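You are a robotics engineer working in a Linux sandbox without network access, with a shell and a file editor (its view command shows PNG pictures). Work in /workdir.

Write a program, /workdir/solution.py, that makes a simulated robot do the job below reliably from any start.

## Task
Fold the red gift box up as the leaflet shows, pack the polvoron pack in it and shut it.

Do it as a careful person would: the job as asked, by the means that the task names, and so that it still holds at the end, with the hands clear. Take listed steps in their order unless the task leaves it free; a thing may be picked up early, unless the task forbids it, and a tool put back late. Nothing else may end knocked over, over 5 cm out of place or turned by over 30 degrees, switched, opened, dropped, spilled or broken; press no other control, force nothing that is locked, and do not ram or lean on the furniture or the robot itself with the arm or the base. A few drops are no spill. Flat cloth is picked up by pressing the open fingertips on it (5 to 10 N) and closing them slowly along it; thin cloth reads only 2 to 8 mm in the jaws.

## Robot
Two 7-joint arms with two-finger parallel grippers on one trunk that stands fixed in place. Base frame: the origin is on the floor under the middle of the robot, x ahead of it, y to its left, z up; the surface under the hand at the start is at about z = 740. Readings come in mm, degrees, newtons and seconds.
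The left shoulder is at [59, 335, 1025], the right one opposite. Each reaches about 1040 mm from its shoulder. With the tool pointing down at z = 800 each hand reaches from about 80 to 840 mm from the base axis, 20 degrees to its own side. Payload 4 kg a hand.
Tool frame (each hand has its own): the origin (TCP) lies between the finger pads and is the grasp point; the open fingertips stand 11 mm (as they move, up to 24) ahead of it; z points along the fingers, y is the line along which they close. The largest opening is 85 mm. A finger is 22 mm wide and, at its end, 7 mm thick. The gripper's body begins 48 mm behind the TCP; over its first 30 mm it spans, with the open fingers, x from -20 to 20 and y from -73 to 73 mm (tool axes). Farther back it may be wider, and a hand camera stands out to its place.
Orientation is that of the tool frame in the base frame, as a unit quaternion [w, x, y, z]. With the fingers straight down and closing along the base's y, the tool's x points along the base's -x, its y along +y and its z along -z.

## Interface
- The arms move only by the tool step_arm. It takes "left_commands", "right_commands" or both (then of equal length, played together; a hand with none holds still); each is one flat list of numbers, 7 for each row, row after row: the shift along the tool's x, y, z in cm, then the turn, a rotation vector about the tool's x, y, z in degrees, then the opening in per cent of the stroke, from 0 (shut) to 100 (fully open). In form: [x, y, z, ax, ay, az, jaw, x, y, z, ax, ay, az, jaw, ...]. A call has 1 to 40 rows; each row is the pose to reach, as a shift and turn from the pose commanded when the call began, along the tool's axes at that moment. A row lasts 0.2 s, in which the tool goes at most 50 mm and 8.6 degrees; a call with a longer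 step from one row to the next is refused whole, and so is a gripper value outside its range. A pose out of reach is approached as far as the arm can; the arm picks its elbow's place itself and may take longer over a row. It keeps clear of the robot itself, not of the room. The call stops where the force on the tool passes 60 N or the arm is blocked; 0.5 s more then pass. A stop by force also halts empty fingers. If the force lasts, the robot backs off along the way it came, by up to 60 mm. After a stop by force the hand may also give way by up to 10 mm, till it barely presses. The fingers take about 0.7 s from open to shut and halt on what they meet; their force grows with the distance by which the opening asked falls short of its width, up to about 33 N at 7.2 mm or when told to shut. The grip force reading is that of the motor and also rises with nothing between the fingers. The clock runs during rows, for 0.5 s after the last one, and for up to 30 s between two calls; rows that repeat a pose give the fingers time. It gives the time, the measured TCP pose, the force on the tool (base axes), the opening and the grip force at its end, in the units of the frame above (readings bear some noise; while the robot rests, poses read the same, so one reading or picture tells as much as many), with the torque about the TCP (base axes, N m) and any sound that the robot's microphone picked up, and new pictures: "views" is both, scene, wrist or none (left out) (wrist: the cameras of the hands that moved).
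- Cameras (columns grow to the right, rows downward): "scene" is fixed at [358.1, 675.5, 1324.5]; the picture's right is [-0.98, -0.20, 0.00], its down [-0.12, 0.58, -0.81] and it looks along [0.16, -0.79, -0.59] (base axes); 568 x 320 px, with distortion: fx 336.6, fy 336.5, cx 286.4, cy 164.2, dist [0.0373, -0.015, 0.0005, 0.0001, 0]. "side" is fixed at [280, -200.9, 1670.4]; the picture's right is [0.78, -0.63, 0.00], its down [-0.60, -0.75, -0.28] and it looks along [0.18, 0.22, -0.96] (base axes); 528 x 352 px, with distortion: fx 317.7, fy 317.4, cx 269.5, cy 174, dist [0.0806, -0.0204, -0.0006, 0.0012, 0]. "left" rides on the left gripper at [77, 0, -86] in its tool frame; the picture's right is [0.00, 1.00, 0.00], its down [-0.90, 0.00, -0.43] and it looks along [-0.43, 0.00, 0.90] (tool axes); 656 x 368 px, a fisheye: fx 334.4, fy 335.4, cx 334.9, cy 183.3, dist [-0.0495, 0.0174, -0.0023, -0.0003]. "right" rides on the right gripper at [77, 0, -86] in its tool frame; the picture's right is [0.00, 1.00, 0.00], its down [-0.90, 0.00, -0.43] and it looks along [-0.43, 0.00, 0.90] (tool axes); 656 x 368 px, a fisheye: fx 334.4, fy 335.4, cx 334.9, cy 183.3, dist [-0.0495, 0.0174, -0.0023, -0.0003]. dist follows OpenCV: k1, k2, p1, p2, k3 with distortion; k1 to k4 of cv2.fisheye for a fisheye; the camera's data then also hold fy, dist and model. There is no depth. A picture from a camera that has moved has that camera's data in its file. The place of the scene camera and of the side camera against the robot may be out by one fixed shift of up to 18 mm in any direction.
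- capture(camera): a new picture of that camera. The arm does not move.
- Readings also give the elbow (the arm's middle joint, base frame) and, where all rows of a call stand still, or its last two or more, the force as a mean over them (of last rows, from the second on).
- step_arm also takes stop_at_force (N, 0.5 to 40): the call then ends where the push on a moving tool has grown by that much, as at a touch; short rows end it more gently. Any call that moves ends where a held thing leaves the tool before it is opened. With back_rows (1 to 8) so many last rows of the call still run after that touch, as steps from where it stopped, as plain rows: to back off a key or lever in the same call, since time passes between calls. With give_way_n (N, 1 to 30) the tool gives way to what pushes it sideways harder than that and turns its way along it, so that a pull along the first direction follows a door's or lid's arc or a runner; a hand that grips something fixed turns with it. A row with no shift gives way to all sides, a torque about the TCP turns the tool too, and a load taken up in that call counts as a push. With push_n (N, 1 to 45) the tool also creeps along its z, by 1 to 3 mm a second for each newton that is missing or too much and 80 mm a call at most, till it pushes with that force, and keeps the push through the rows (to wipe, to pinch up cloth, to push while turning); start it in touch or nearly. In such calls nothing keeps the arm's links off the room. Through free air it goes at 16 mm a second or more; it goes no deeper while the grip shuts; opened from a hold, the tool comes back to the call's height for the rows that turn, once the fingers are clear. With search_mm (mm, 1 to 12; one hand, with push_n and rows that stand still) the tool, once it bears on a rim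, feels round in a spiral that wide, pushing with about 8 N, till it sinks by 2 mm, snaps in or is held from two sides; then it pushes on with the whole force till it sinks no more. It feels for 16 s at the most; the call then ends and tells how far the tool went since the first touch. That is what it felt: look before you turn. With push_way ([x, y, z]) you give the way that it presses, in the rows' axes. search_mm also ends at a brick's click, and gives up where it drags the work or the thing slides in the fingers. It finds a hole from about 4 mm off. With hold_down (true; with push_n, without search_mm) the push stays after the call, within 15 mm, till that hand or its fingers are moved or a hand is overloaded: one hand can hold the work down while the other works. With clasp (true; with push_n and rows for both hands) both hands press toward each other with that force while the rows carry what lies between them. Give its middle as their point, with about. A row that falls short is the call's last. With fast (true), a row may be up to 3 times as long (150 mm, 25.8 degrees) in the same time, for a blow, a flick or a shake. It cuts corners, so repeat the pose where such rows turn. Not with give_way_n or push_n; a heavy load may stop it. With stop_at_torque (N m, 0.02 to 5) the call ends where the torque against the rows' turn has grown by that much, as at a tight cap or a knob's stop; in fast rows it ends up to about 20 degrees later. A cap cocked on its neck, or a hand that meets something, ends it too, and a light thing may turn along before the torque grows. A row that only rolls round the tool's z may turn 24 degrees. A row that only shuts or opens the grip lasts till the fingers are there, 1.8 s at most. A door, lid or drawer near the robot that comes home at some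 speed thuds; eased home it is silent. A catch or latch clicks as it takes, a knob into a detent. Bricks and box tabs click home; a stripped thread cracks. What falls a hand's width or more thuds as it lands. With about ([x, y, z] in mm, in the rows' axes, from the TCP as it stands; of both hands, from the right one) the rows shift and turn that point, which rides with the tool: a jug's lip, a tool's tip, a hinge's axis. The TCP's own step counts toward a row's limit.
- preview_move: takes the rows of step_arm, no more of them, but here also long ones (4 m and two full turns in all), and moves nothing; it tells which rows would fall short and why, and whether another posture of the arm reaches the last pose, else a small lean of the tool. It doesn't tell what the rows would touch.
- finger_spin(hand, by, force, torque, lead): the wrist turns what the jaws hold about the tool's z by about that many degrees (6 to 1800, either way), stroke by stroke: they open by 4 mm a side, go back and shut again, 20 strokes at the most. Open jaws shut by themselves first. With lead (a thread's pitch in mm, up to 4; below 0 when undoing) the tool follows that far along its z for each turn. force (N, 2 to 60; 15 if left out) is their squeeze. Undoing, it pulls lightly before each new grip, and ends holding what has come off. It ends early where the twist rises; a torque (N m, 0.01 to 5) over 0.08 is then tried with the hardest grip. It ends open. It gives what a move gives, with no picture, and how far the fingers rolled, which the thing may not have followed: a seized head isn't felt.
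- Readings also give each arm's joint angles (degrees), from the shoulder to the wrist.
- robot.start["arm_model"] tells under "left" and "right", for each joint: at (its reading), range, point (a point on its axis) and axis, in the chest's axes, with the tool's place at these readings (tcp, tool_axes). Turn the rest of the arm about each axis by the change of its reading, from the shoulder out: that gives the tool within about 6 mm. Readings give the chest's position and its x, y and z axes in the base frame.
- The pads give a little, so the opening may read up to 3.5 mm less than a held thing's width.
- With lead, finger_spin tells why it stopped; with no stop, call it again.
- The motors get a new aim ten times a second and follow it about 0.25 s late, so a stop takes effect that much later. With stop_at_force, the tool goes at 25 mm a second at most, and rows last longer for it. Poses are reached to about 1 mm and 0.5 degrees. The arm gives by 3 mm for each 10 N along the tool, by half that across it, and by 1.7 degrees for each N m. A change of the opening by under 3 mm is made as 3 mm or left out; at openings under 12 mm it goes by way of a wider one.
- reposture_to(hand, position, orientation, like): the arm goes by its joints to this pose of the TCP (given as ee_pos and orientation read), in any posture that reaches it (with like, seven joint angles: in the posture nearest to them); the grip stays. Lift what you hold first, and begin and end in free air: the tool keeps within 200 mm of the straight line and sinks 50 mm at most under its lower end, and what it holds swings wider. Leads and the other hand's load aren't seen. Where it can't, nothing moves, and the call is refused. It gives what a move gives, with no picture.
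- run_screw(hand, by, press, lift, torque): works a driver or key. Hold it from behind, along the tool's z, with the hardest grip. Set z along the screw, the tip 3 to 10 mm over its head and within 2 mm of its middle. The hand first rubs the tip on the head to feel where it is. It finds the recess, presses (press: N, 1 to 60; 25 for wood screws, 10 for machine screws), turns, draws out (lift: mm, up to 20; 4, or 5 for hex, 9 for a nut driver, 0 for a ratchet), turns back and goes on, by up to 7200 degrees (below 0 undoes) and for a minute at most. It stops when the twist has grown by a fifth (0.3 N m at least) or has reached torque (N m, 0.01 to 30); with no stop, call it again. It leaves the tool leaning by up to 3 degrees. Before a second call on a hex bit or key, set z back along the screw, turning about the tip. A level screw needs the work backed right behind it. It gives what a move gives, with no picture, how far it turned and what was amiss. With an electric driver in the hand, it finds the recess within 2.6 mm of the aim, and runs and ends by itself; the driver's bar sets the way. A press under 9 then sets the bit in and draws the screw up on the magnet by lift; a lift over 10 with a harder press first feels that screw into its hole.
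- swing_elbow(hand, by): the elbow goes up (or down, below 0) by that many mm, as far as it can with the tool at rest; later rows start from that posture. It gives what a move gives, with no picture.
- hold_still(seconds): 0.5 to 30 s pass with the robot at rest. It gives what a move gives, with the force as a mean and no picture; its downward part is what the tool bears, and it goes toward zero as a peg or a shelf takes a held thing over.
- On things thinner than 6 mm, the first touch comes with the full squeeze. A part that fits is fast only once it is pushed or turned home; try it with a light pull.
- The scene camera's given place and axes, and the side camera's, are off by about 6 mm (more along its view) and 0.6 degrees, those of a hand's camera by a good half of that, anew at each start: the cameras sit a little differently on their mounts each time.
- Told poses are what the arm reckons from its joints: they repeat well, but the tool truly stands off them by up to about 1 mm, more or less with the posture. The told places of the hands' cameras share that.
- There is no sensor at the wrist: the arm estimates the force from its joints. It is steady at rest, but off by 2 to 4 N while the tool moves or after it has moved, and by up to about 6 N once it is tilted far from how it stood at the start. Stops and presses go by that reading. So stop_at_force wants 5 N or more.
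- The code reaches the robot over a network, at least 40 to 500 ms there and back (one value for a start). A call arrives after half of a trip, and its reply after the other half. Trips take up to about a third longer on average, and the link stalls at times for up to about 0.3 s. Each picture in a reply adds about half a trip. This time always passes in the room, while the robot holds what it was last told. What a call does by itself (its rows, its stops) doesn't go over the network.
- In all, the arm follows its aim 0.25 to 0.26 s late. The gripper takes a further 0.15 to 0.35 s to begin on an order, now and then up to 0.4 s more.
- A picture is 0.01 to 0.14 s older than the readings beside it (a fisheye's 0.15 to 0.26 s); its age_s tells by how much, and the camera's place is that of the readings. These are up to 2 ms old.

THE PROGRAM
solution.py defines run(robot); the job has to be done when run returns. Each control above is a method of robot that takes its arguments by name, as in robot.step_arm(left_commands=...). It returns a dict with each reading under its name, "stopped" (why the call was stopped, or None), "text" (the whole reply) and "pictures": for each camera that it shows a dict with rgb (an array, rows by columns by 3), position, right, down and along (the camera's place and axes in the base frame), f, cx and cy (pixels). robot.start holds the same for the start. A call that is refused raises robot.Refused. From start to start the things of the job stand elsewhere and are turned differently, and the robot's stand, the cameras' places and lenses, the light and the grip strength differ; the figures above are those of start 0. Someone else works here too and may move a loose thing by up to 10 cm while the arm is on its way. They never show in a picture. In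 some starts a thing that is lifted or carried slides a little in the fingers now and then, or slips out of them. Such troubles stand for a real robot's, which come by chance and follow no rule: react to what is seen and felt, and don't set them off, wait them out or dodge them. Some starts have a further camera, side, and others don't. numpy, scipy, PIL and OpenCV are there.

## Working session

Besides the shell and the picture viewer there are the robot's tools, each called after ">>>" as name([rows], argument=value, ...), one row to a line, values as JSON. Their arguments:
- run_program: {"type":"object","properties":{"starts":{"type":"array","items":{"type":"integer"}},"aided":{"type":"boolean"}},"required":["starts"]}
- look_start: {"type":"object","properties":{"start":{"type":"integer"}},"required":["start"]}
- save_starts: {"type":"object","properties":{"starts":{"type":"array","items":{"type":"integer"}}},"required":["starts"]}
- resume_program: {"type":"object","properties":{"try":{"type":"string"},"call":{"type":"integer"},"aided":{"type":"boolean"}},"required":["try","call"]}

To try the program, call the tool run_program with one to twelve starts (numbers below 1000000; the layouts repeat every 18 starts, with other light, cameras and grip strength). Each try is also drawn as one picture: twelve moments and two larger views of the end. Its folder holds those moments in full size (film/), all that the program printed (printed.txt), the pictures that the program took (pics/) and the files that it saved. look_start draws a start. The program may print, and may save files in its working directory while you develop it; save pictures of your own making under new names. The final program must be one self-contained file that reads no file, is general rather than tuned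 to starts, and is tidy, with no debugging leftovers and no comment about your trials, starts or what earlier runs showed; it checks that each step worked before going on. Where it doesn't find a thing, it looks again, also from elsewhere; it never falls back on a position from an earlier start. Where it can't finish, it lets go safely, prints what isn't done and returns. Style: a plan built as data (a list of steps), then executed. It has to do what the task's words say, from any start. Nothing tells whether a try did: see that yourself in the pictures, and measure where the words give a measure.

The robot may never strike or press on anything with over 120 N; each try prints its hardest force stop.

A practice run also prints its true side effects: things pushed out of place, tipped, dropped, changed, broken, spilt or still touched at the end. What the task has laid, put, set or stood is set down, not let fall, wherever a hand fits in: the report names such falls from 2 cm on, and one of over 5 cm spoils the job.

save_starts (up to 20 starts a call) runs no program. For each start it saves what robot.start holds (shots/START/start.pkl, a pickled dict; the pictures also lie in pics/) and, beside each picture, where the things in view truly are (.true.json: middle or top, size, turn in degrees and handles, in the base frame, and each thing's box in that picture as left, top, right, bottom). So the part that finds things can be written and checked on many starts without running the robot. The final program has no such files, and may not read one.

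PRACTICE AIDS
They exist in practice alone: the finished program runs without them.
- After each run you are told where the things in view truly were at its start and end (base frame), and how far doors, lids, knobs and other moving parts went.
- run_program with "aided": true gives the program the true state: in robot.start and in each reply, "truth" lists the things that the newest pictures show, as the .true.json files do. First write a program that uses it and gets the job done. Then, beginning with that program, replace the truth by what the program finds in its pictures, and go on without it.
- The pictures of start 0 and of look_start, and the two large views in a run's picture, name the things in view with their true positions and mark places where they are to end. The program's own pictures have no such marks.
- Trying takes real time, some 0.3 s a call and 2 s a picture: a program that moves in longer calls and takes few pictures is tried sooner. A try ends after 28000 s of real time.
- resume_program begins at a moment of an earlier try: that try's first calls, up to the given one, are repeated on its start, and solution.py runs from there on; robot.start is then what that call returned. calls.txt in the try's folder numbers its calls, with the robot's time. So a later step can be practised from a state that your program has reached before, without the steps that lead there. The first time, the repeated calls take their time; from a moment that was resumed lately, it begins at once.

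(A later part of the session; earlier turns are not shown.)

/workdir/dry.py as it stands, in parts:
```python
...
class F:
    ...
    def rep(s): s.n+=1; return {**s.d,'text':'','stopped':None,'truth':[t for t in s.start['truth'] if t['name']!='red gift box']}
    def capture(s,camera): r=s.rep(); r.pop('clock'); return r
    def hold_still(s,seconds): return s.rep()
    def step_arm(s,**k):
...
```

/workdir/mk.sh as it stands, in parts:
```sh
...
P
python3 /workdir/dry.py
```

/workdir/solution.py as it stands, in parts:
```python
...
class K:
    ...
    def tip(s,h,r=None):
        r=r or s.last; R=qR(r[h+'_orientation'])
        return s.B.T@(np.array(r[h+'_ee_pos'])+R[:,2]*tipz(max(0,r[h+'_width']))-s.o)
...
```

View /workdir/v/a.png

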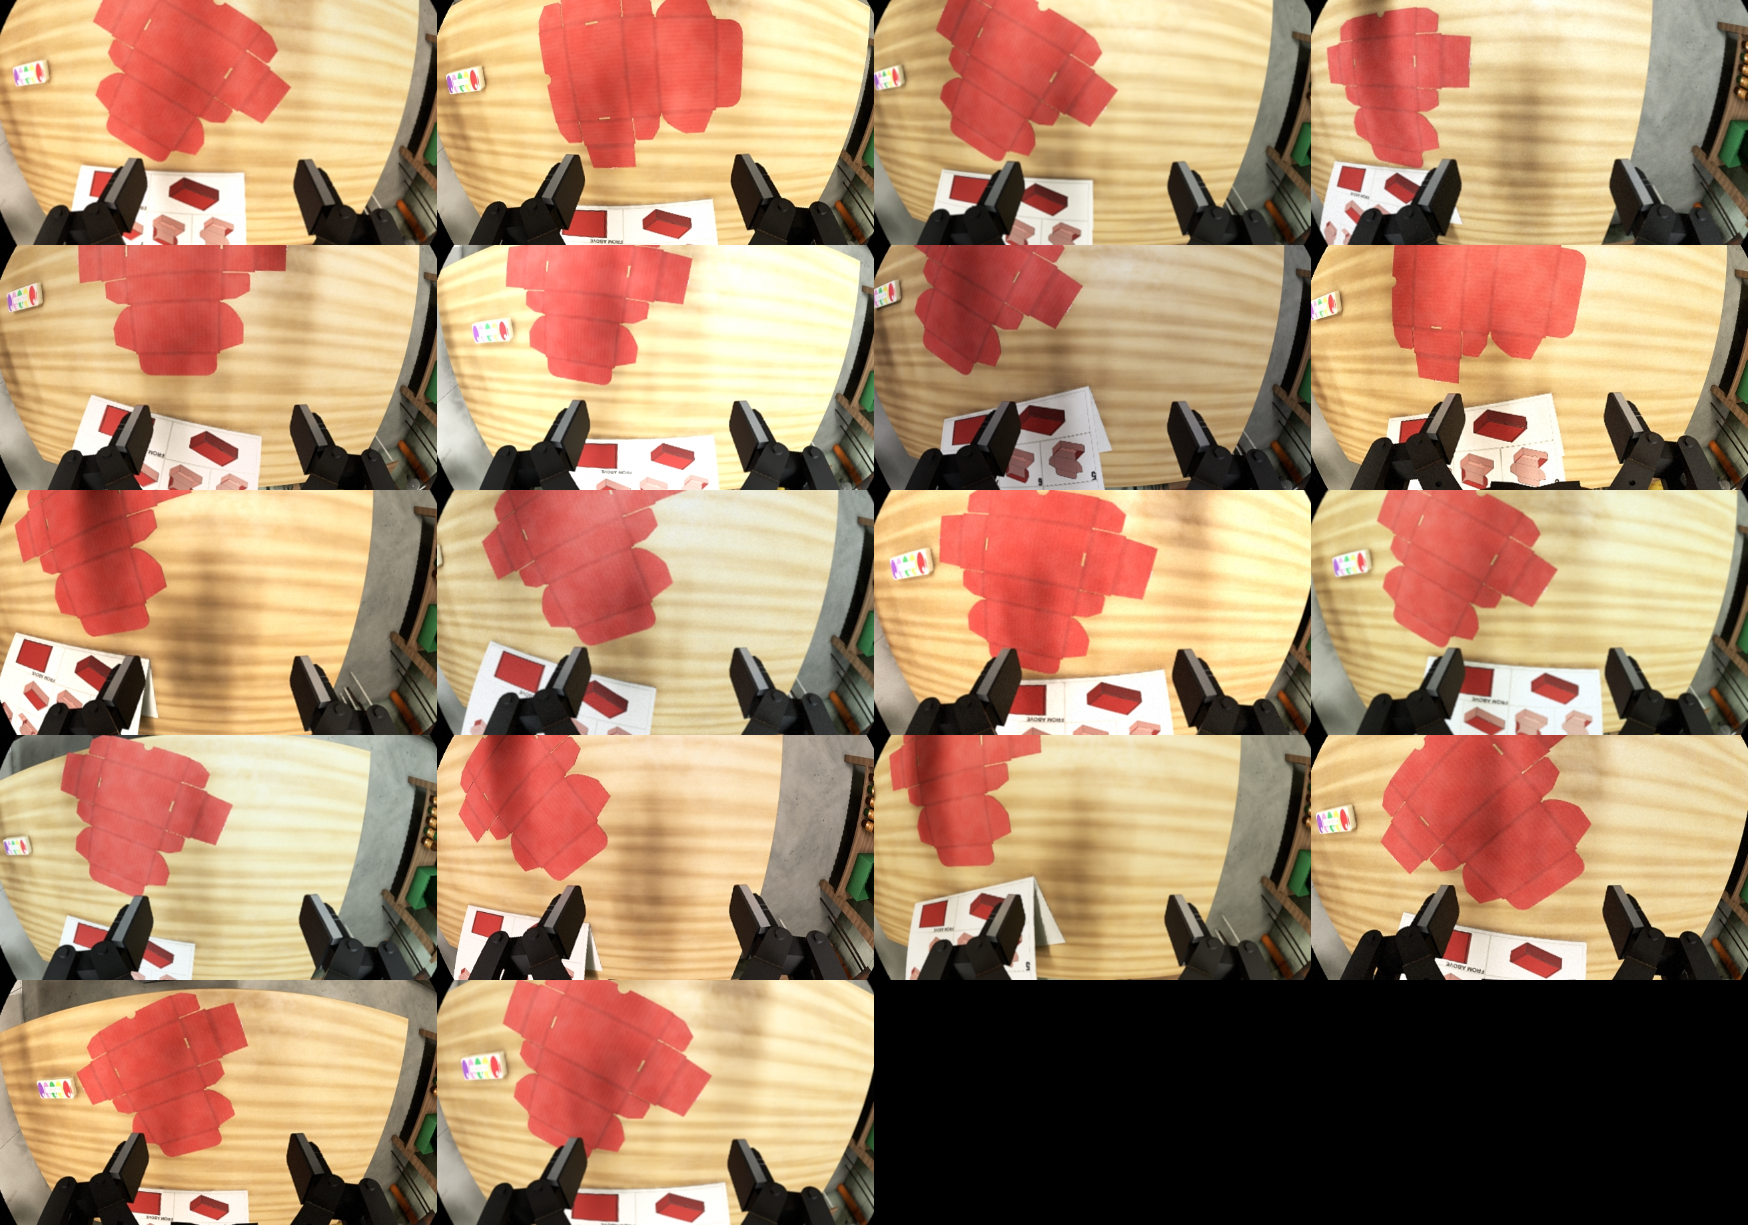

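```bash
cd /workdir && mkdir -p src && cat > src/a_motion.py <<'E'
"""Fold the red gift box, put the polvoron pack in it and shut it.

Lengths are in mm and angles in degrees. The box frame has its origin on the table under the
middle of the box's floor, X along the box, Y toward the lid and Z up. The wrist cameras fit a
jointed model of the card to the pictures; every step of PLAN is checked against that fit.
"""
from typing import Callable, NamedTuple

import cv2
import numpy as np
from scipy.spatial.transform import Rotation

HANDS = ("left", "right")
EX, EY, EZ = np.eye(3)


class Trouble(Exception):
    """A step can't go on as planned."""


def sin(a):
    return np.sin(np.radians(a))


def cos(a):
    return np.cos(np.radians(a))


def wrap(a, middle=0.0):
    return (a - middle + 180) % 360 - 180 + middle


def turn(axis, a):
    return Rotation.from_rotvec(np.asarray(axis, float) * a, degrees=True).as_matrix()


def level(a):
    """Unit vector in the X-Y plane."""
    return np.array([cos(a), sin(a), 0.0])


def upright(a):
    """Unit vector in the Y-Z plane, in which the lid swings."""
    return np.array([0.0, cos(a), sin(a)])


# ---------------------------------------------------------------- hands and motion

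ROLL_MIDDLE = {"left": -48.0, "right": 48.0}   # camera azimuth at the middle of the wrist's travel


def tip_ahead(opening):
    """How far the fingertips stand ahead of the TCP."""
    swing = 37.0 - (85.0 - opening) / 2
    return 11.0 + np.sqrt(57.4 ** 2 - swing ** 2) - np.sqrt(57.4 ** 2 - 37.0 ** 2)


def tool_axes(azimuth, lean_x, lean_y):
    """Tool axes of a hand that points down, its camera toward azimuth, and is then leaned."""
    return turn((-lean_y, lean_x, 0), 1) @ turn(EZ, azimuth) @ np.diag([1.0, -1.0, -1.0])


def tool_angles(axes):
    """The inverse of tool_axes."""
    up = -axes[:, 2]
    lean = np.degrees(np.arccos(np.clip(up[2], -1, 1))) * up[:2] / (np.hypot(*up[:2]) + 1e-12)
    x = turn((-lean[1], lean[0], 0), -1) @ axes[:, 0]
    return np.degrees(np.arctan2(x[1], x[0])), lean[0], lean[1]


class Tip(NamedTuple):
    """A hand's pose: the point `spot` (tool x, y) of the plane of its fingertips lies at `at`."""
    at: tuple
    azimuth: float
    lean: float = 0.0
    toward: float = 0.0
    opening: float = 0.0
    spot: tuple = (0.0, 0.0)

    @classmethod
    def along(cls, at, body, camera, opening=0.0):
        """The pose whose body lies in the direction `body` and its camera toward `camera`."""
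        z = -body / np.linalg.norm(body)
        x = camera - z * (z @ camera)
        x = x / np.linalg.norm(x)
        azimuth, lean_x, lean_y = tool_angles(np.c_[x, np.cross(z, x), z])
        toward = np.degrees(np.arctan2(lean_y, lean_x))
        return cls(at, azimuth, np.hypot(lean_x, lean_y), toward, opening)

    @property
    def axes(self):
        return tool_axes(self.azimuth, *(self.lean * level(self.toward)[:2]))

    def moved(self, *shift):
        return self._replace(at=np.add(self.at, shift))

    def opened(self, opening):
        return self._replace(opening=opening)

    def touching(self, push, gap=0.0):
        """Shut fingers set back so that their corner meets a card through `at`, facing `push`."""
        x, y, _ = self.axes.T
        corner = 11 * x * np.clip(3 * x @ push, -1, 1) + 7 * y * np.clip(3 * y @ push, -1, 1)
        return self.moved(*(-corner - push * (CARD / 2 + gap)))

    def above(self, height):
        return self.moved(0, 0, max(0.0, height - self.at[2]))


class Frame(NamedTuple):
    """A place on the table: its origin in the base frame and its turn about the vertical."""
    origin: np.ndarray
    yaw: float

    def state(self, hand, tip):
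        """Fingertip place, azimuth, leans and opening of a Tip in this frame, in base terms."""
        angles = (wrap(tip.azimuth + self.yaw, ROLL_MIDDLE[hand]),
                  *(tip.lean * level(tip.toward + self.yaw)[:2]))
        at = self.origin + turn(EZ, self.yaw) @ tip.at - tool_axes(*angles)[:, :2] @ tip.spot
        return np.r_[at, angles, tip.opening]


class Arms:
    """Moves both hands through waypoints and keeps track of what they were last told."""

    def __init__(self, robot):
        self.robot = robot
        self.reading = robot.start
        self.sounds = []
        self.state = {}
        for hand in HANDS:
            self.state[hand] = self.measured(hand, np.clip(self.reading[hand + "_width"], 0, 85))

    def measured(self, hand, opening):
        w, *xyz = self.reading[hand + "_orientation"]
        axes = Rotation.from_quat([*xyz, w]).as_matrix()
        azimuth, *lean = tool_angles(axes)
        near = self.state[hand][3] if hand in self.state else ROLL_MIDDLE[hand]
        at = self.reading[hand + "_ee_pos"] + axes[:, 2] * tip_ahead(opening)
        return np.r_[at, wrap(azimuth, near), lean, opening]

    def width(self, hand):
        return self.reading[hand + "_width"]

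    @staticmethod
    def _tcp(state):
        axes = tool_axes(*state[3:6])
        return state[:3] - axes[:, 2] * tip_ahead(state[6]), axes

    def _commands(self, hand, rows):
        start, start_axes = self._tcp(self.state[hand])
        numbers = []
        for row in rows:
            at, axes = self._tcp(row)
            numbers += [*(start_axes.T @ (at - start) / 10),
                        *Rotation.from_matrix(start_axes.T @ axes).as_rotvec(degrees=True),
                        np.clip(row[6] / 0.85, 0, 100)]
        return [float(n) for n in numbers]

    def _rows(self, ways, step, swing, hold):
        """Cuts the waypoints into rows, both hands reaching their n-th waypoint together."""
        rows = {hand: [self.state[hand]] for hand in ways}
        for i in range(max(len(way) for way in ways.values())):
            legs = {hand: way[min(i, len(way) - 1)] - rows[hand][-1] for hand, way in ways.items()}
            need = max(max(np.linalg.norm(d[:3]) / step, (abs(d[3]) + np.hypot(d[4], d[5])) / swing,
                           abs(d[6]) / 20) for d in legs.values())
            count = max(1, int(np.ceil(need - 1e-6)))
            for hand, leg in legs.items():
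                rows[hand] += [rows[hand][-1] + leg * k / count for k in range(1, count + 1)]
        return {hand: way[1:] + way[-1:] * hold for hand, way in rows.items()}

    def follow(self, ways, step=35.0, swing=7.5, hold=1, carrying=False, **options):
        """Runs through the states in `ways`; `step` and `swing` are the most that a row moves."""
        rows = self._rows(ways, step, swing, hold)
        for _ in range(60):
            if not any(rows.values()):
                return
            batch = {hand: way[:40] for hand, way in rows.items()}
            commands = {hand + "_commands": self._commands(hand, way) for hand, way in batch.items()}
            try:
                self.reading = reply = self.robot.step_arm(**commands, **options)
            except self.robot.Refused as refusal:
                raise Trouble(f"a move was refused: {refusal}") from refusal
            self.sounds += [line for line in reply["text"].split("\n") if "heard" in line]
            short = [hand for hand in batch if f"{hand} hand out of reach" in reply["text"]]
            done = len(next(iter(batch.values())))
            if reply["stopped"]:
                done = self._nearest_row(batch) + 1
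            for hand, way in batch.items():
                self.state[hand] = way[done - 1]
                if reply["stopped"] or hand in short:
                    self.state[hand] = self.measured(hand, way[done - 1][6])
                if hand in short and np.linalg.norm(self.state[hand][:3] - way[done - 1][:3]) > 4:
                    raise Trouble(f"the {hand} hand can't reach that far")
            if reply["stopped"] and "stop_at_force" in options:
                return
            # Card that slides between open jaws is told as a thing that has left the tool.
            if reply["stopped"] and (carrying or "left the tool" not in reply["stopped"]):
                raise Trouble(reply["stopped"])
            rows = {hand: way[done:] for hand, way in rows.items()}
            if (reply["stopped"] or short) and any(rows.values()):
                rows = self._rows(rows, step, swing, 0)
        raise Trouble("the arms keep stopping")

    def _nearest_row(self, batch):
        miss = sum(np.abs(np.array(way) - self.measured(hand, np.clip(self.width(hand), 0, 85))).sum(1)
                   for hand, way in batch.items())
        return int(np.argmin(miss))


E
cat > data1.py <<'E'
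CARD=1.7
import pickle
def run(robot):
    a=Arms(robot); log=[]
    F=Frame(np.array([0,0,740.]),0)
    def go(F,**k): a.follow({h:[F.state(h,t)] for h,t in k.items()},hold=2)
    def shot(tag,hs=HANDS):
        for h in hs:
            r=robot.capture(camera=h); log.append((tag,h,r['pictures'][h],r['truth']))
        pickle.dump(log,open('log.pkl','wb'))
    go(F,left=Tip((300,300,300),180,opening=85),right=Tip((300,-120,300),180,opening=85)); shot('s1')
    go(F,left=Tip((460,300,300),180,opening=85),right=Tip((460,-120,300),180,opening=85)); shot('s2')
    T={t['name']:t for _,_,_,tr in log for t in tr}
    b=T['red gift box']; p=T['polvoron pack']; c=np.array(b['centre'][:2])+50*level(b['yaw']+90)[:2]
    P=Frame(np.r_[p['centre'][:2],740],p['yaw'])
    go(P,right=Tip((0,0,110),180,opening=85)); shot('pack',['right'])
    go(P,right=Tip((-40,0,110),180,opening=85)); shot('pack',['right'])
    c=np.minimum(c,[440,170]); B=Frame(np.r_[c,740],0)
    go(B,left=Tip((-70,150,210),180,opening=85),right=Tip((-70,-150,210),180,opening=85)); shot('c1')
    go(B,left=Tip((0,130,120),180,opening=85),right=Tip((0,-130,120),180,opening=85)); shot('c2')
    go(B,left=Tip((70,150,210),0,opening=85),right=Tip((70,-150,210),0,opening=85)); shot('c3')
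    go(B,left=Tip((0,130,120),0,opening=85),right=Tip((0,-130,120),0,opening=85)); shot('c4')
    r=robot.capture(camera='side'); print([(t['name'],t['centre'],t['yaw']) for t in r['truth'] if 'now' not in t])
E
cat src/a_motion.py data1.py > solution.py; python3 - <<'E'
import re
s=open('/workdir/dry.py').read()
s=s.replace("def capture(s,camera): r=s.rep(); r.pop('clock'); return r","def capture(s,camera): r=s.rep(); r.pop('clock'); r['truth']=s.start['truth']; return r")
open('/workdir/dry.py','w').write(s)
E
python3 dry.py 0; python3 dry.py 14
```

```text
Traceback (most recent call last):
  File "/workdir/dry.py", line 36, in <module>
    with contextlib.redirect_stdout(o): runpy.run_path('/workdir/solution.py')['run'](f)
                                        ~~~~~~~~~~~~~~~~~~~~~~~~~~~~~~~~~~~~~~~~~~~~~^^^
  File "/workdir/solution.py", line 233, in run
    r=robot.capture(camera='side'); print([(t['name'],t['centre'],t['yaw']) for t in r['truth'] if 'now' not in t])
                                                      ~^^^^^^^^^^
KeyError: 'centre'
Traceback (most recent call last):
  File "/workdir/dry.py", line 36, in <module>
    with contextlib.redirect_stdout(o): runpy.run_path('/workdir/solution.py')['run'](f)
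                                        ~~~~~~~~~~~~~~~~~~~~~~~~~~~~~~~~~~~~~~~~~~~~~^^^
  File "/workdir/solution.py", line 233, in run
    r=robot.capture(camera='side'); print([(t['name'],t['centre'],t['yaw']) for t in r['truth'] if 'now' not in t])
                                                      ~^^^^^^^^^^
KeyError: 'centre'
```

```bash
cd /workdir && ls && cat src/a_motion.py && cat data1.py
```

```text
data1.py
dry.py
e1.py
e10.py
e11.py
e12.py
e13.py
e14.py
e15.py
e16.py
e17.py
e18.py
e2.py
e3.py
e4.py
e5.py
e6.py
e7.py
e8.py
e9.py
kit.py
kit_works.py
lib.py
mk.sh
p.py
p_works.py
pics
runs
sheet.py
shots
solution.py
src
start0
tail.py
v
"""Fold the red gift box, put the polvoron pack in it and shut it.

Lengths are in mm and angles in degrees. The box frame has its origin on the table under the
middle of the box's floor, X along the box, Y toward the lid and Z up. The wrist cameras fit a
jointed model of the card to the pictures; every step of PLAN is checked against that fit.
"""
from typing import Callable, NamedTuple

import cv2
import numpy as np
from scipy.spatial.transform import Rotation

HANDS = ("left", "right")
EX, EY, EZ = np.eye(3)


class Trouble(Exception):
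    """A step can't go on as planned."""


def sin(a):
    return np.sin(np.radians(a))


def cos(a):
    return np.cos(np.radians(a))


def wrap(a, middle=0.0):
    return (a - middle + 180) % 360 - 180 + middle


def turn(axis, a):
    return Rotation.from_rotvec(np.asarray(axis, float) * a, degrees=True).as_matrix()


def level(a):
    """Unit vector in the X-Y plane."""
    return np.array([cos(a), sin(a), 0.0])


def upright(a):
    """Unit vector in the Y-Z plane, in which the lid swings."""
    return np.array([0.0, cos(a), sin(a)])


# ---------------------------------------------------------------- hands and motion

ROLL_MIDDLE = {"left": -48.0, "right": 48.0}   # camera azimuth at the middle of the wrist's travel


def tip_ahead(opening):
    """How far the fingertips stand ahead of the TCP."""
    swing = 37.0 - (85.0 - opening) / 2
    return 11.0 + np.sqrt(57.4 ** 2 - swing ** 2) - np.sqrt(57.4 ** 2 - 37.0 ** 2)


def tool_axes(azimuth, lean_x, lean_y):
    """Tool axes of a hand that points down, its camera toward azimuth, and is then leaned."""
    return turn((-lean_y, lean_x, 0), 1) @ turn(EZ, azimuth) @ np.diag([1.0, -1.0, -1.0])


def tool_angles(axes):
    """The inverse of tool_axes."""
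    up = -axes[:, 2]
    lean = np.degrees(np.arccos(np.clip(up[2], -1, 1))) * up[:2] / (np.hypot(*up[:2]) + 1e-12)
    x = turn((-lean[1], lean[0], 0), -1) @ axes[:, 0]
    return np.degrees(np.arctan2(x[1], x[0])), lean[0], lean[1]


class Tip(NamedTuple):
    """A hand's pose: the point `spot` (tool x, y) of the plane of its fingertips lies at `at`."""
    at: tuple
    azimuth: float
    lean: float = 0.0
    toward: float = 0.0
    opening: float = 0.0
    spot: tuple = (0.0, 0.0)

    @classmethod
    def along(cls, at, body, camera, opening=0.0):
        """The pose whose body lies in the direction `body` and its camera toward `camera`."""
        z = -body / np.linalg.norm(body)
        x = camera - z * (z @ camera)
        x = x / np.linalg.norm(x)
        azimuth, lean_x, lean_y = tool_angles(np.c_[x, np.cross(z, x), z])
        toward = np.degrees(np.arctan2(lean_y, lean_x))
        return cls(at, azimuth, np.hypot(lean_x, lean_y), toward, opening)

    @property
    def axes(self):
        return tool_axes(self.azimuth, *(self.lean * level(self.toward)[:2]))

    def moved(self, *shift):
        return self._replace(at=np.add(self.at, shift))

    def opened(self, opening):
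        return self._replace(opening=opening)

    def touching(self, push, gap=0.0):
        """Shut fingers set back so that their corner meets a card through `at`, facing `push`."""
        x, y, _ = self.axes.T
        corner = 11 * x * np.clip(3 * x @ push, -1, 1) + 7 * y * np.clip(3 * y @ push, -1, 1)
        return self.moved(*(-corner - push * (CARD / 2 + gap)))

    def above(self, height):
        return self.moved(0, 0, max(0.0, height - self.at[2]))


class Frame(NamedTuple):
    """A place on the table: its origin in the base frame and its turn about the vertical."""
    origin: np.ndarray
    yaw: float

    def state(self, hand, tip):
        """Fingertip place, azimuth, leans and opening of a Tip in this frame, in base terms."""
        angles = (wrap(tip.azimuth + self.yaw, ROLL_MIDDLE[hand]),
                  *(tip.lean * level(tip.toward + self.yaw)[:2]))
        at = self.origin + turn(EZ, self.yaw) @ tip.at - tool_axes(*angles)[:, :2] @ tip.spot
        return np.r_[at, angles, tip.opening]


class Arms:
    """Moves both hands through waypoints and keeps track of what they were last told."""

    def __init__(self, robot):
        self.robot = robot
        self.reading = robot.start
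        self.sounds = []
        self.state = {}
        for hand in HANDS:
            self.state[hand] = self.measured(hand, np.clip(self.reading[hand + "_width"], 0, 85))

    def measured(self, hand, opening):
        w, *xyz = self.reading[hand + "_orientation"]
        axes = Rotation.from_quat([*xyz, w]).as_matrix()
        azimuth, *lean = tool_angles(axes)
        near = self.state[hand][3] if hand in self.state else ROLL_MIDDLE[hand]
        at = self.reading[hand + "_ee_pos"] + axes[:, 2] * tip_ahead(opening)
        return np.r_[at, wrap(azimuth, near), lean, opening]

    def width(self, hand):
        return self.reading[hand + "_width"]

    @staticmethod
    def _tcp(state):
        axes = tool_axes(*state[3:6])
        return state[:3] - axes[:, 2] * tip_ahead(state[6]), axes

    def _commands(self, hand, rows):
        start, start_axes = self._tcp(self.state[hand])
        numbers = []
        for row in rows:
            at, axes = self._tcp(row)
            numbers += [*(start_axes.T @ (at - start) / 10),
                        *Rotation.from_matrix(start_axes.T @ axes).as_rotvec(degrees=True),
                        np.clip(row[6] / 0.85, 0, 100)]
        return [float(n) for n in numbers]

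    def _rows(self, ways, step, swing, hold):
        """Cuts the waypoints into rows, both hands reaching their n-th waypoint together."""
        rows = {hand: [self.state[hand]] for hand in ways}
        for i in range(max(len(way) for way in ways.values())):
            legs = {hand: way[min(i, len(way) - 1)] - rows[hand][-1] for hand, way in ways.items()}
            need = max(max(np.linalg.norm(d[:3]) / step, (abs(d[3]) + np.hypot(d[4], d[5])) / swing,
                           abs(d[6]) / 20) for d in legs.values())
            count = max(1, int(np.ceil(need - 1e-6)))
            for hand, leg in legs.items():
                rows[hand] += [rows[hand][-1] + leg * k / count for k in range(1, count + 1)]
        return {hand: way[1:] + way[-1:] * hold for hand, way in rows.items()}

    def follow(self, ways, step=35.0, swing=7.5, hold=1, carrying=False, **options):
        """Runs through the states in `ways`; `step` and `swing` are the most that a row moves."""
        rows = self._rows(ways, step, swing, hold)
        for _ in range(60):
            if not any(rows.values()):
                return
            batch = {hand: way[:40] for hand, way in rows.items()}
            commands = {hand + "_commands": self._commands(hand, way) for hand, way in batch.items()}
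            try:
                self.reading = reply = self.robot.step_arm(**commands, **options)
            except self.robot.Refused as refusal:
                raise Trouble(f"a move was refused: {refusal}") from refusal
            self.sounds += [line for line in reply["text"].split("\n") if "heard" in line]
            short = [hand for hand in batch if f"{hand} hand out of reach" in reply["text"]]
            done = len(next(iter(batch.values())))
            if reply["stopped"]:
                done = self._nearest_row(batch) + 1
            for hand, way in batch.items():
                self.state[hand] = way[done - 1]
                if reply["stopped"] or hand in short:
                    self.state[hand] = self.measured(hand, way[done - 1][6])
                if hand in short and np.linalg.norm(self.state[hand][:3] - way[done - 1][:3]) > 4:
                    raise Trouble(f"the {hand} hand can't reach that far")
            if reply["stopped"] and "stop_at_force" in options:
                return
            # Card that slides between open jaws is told as a thing that has left the tool.
            if reply["stopped"] and (carrying or "left the tool" not in reply["stopped"]):
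                raise Trouble(reply["stopped"])
            rows = {hand: way[done:] for hand, way in rows.items()}
            if (reply["stopped"] or short) and any(rows.values()):
                rows = self._rows(rows, step, swing, 0)
        raise Trouble("the arms keep stopping")

    def _nearest_row(self, batch):
        miss = sum(np.abs(np.array(way) - self.measured(hand, np.clip(self.width(hand), 0, 85))).sum(1)
                   for hand, way in batch.items())
        return int(np.argmin(miss))


CARD=1.7
import pickle
def run(robot):
    a=Arms(robot); log=[]
    F=Frame(np.array([0,0,740.]),0)
    def go(F,**k): a.follow({h:[F.state(h,t)] for h,t in k.items()},hold=2)
    def shot(tag,hs=HANDS):
        for h in hs:
            r=robot.capture(camera=h); log.append((tag,h,r['pictures'][h],r['truth']))
        pickle.dump(log,open('log.pkl','wb'))
    go(F,left=Tip((300,300,300),180,opening=85),right=Tip((300,-120,300),180,opening=85)); shot('s1')
    go(F,left=Tip((460,300,300),180,opening=85),right=Tip((460,-120,300),180,opening=85)); shot('s2')
    T={t['name']:t for _,_,_,tr in log for t in tr}
    b=T['red gift box']; p=T['polvoron pack']; c=np.array(b['centre'][:2])+50*level(b['yaw']+90)[:2]
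    P=Frame(np.r_[p['centre'][:2],740],p['yaw'])
    go(P,right=Tip((0,0,110),180,opening=85)); shot('pack',['right'])
    go(P,right=Tip((-40,0,110),180,opening=85)); shot('pack',['right'])
    c=np.minimum(c,[440,170]); B=Frame(np.r_[c,740],0)
    go(B,left=Tip((-70,150,210),180,opening=85),right=Tip((-70,-150,210),180,opening=85)); shot('c1')
    go(B,left=Tip((0,130,120),180,opening=85),right=Tip((0,-130,120),180,opening=85)); shot('c2')
    go(B,left=Tip((70,150,210),0,opening=85),right=Tip((70,-150,210),0,opening=85)); shot('c3')
    go(B,left=Tip((0,130,120),0,opening=85),right=Tip((0,-130,120),0,opening=85)); shot('c4')
    r=robot.capture(camera='side'); print([(t['name'],t['centre'],t['yaw']) for t in r['truth'] if 'now' not in t])
```

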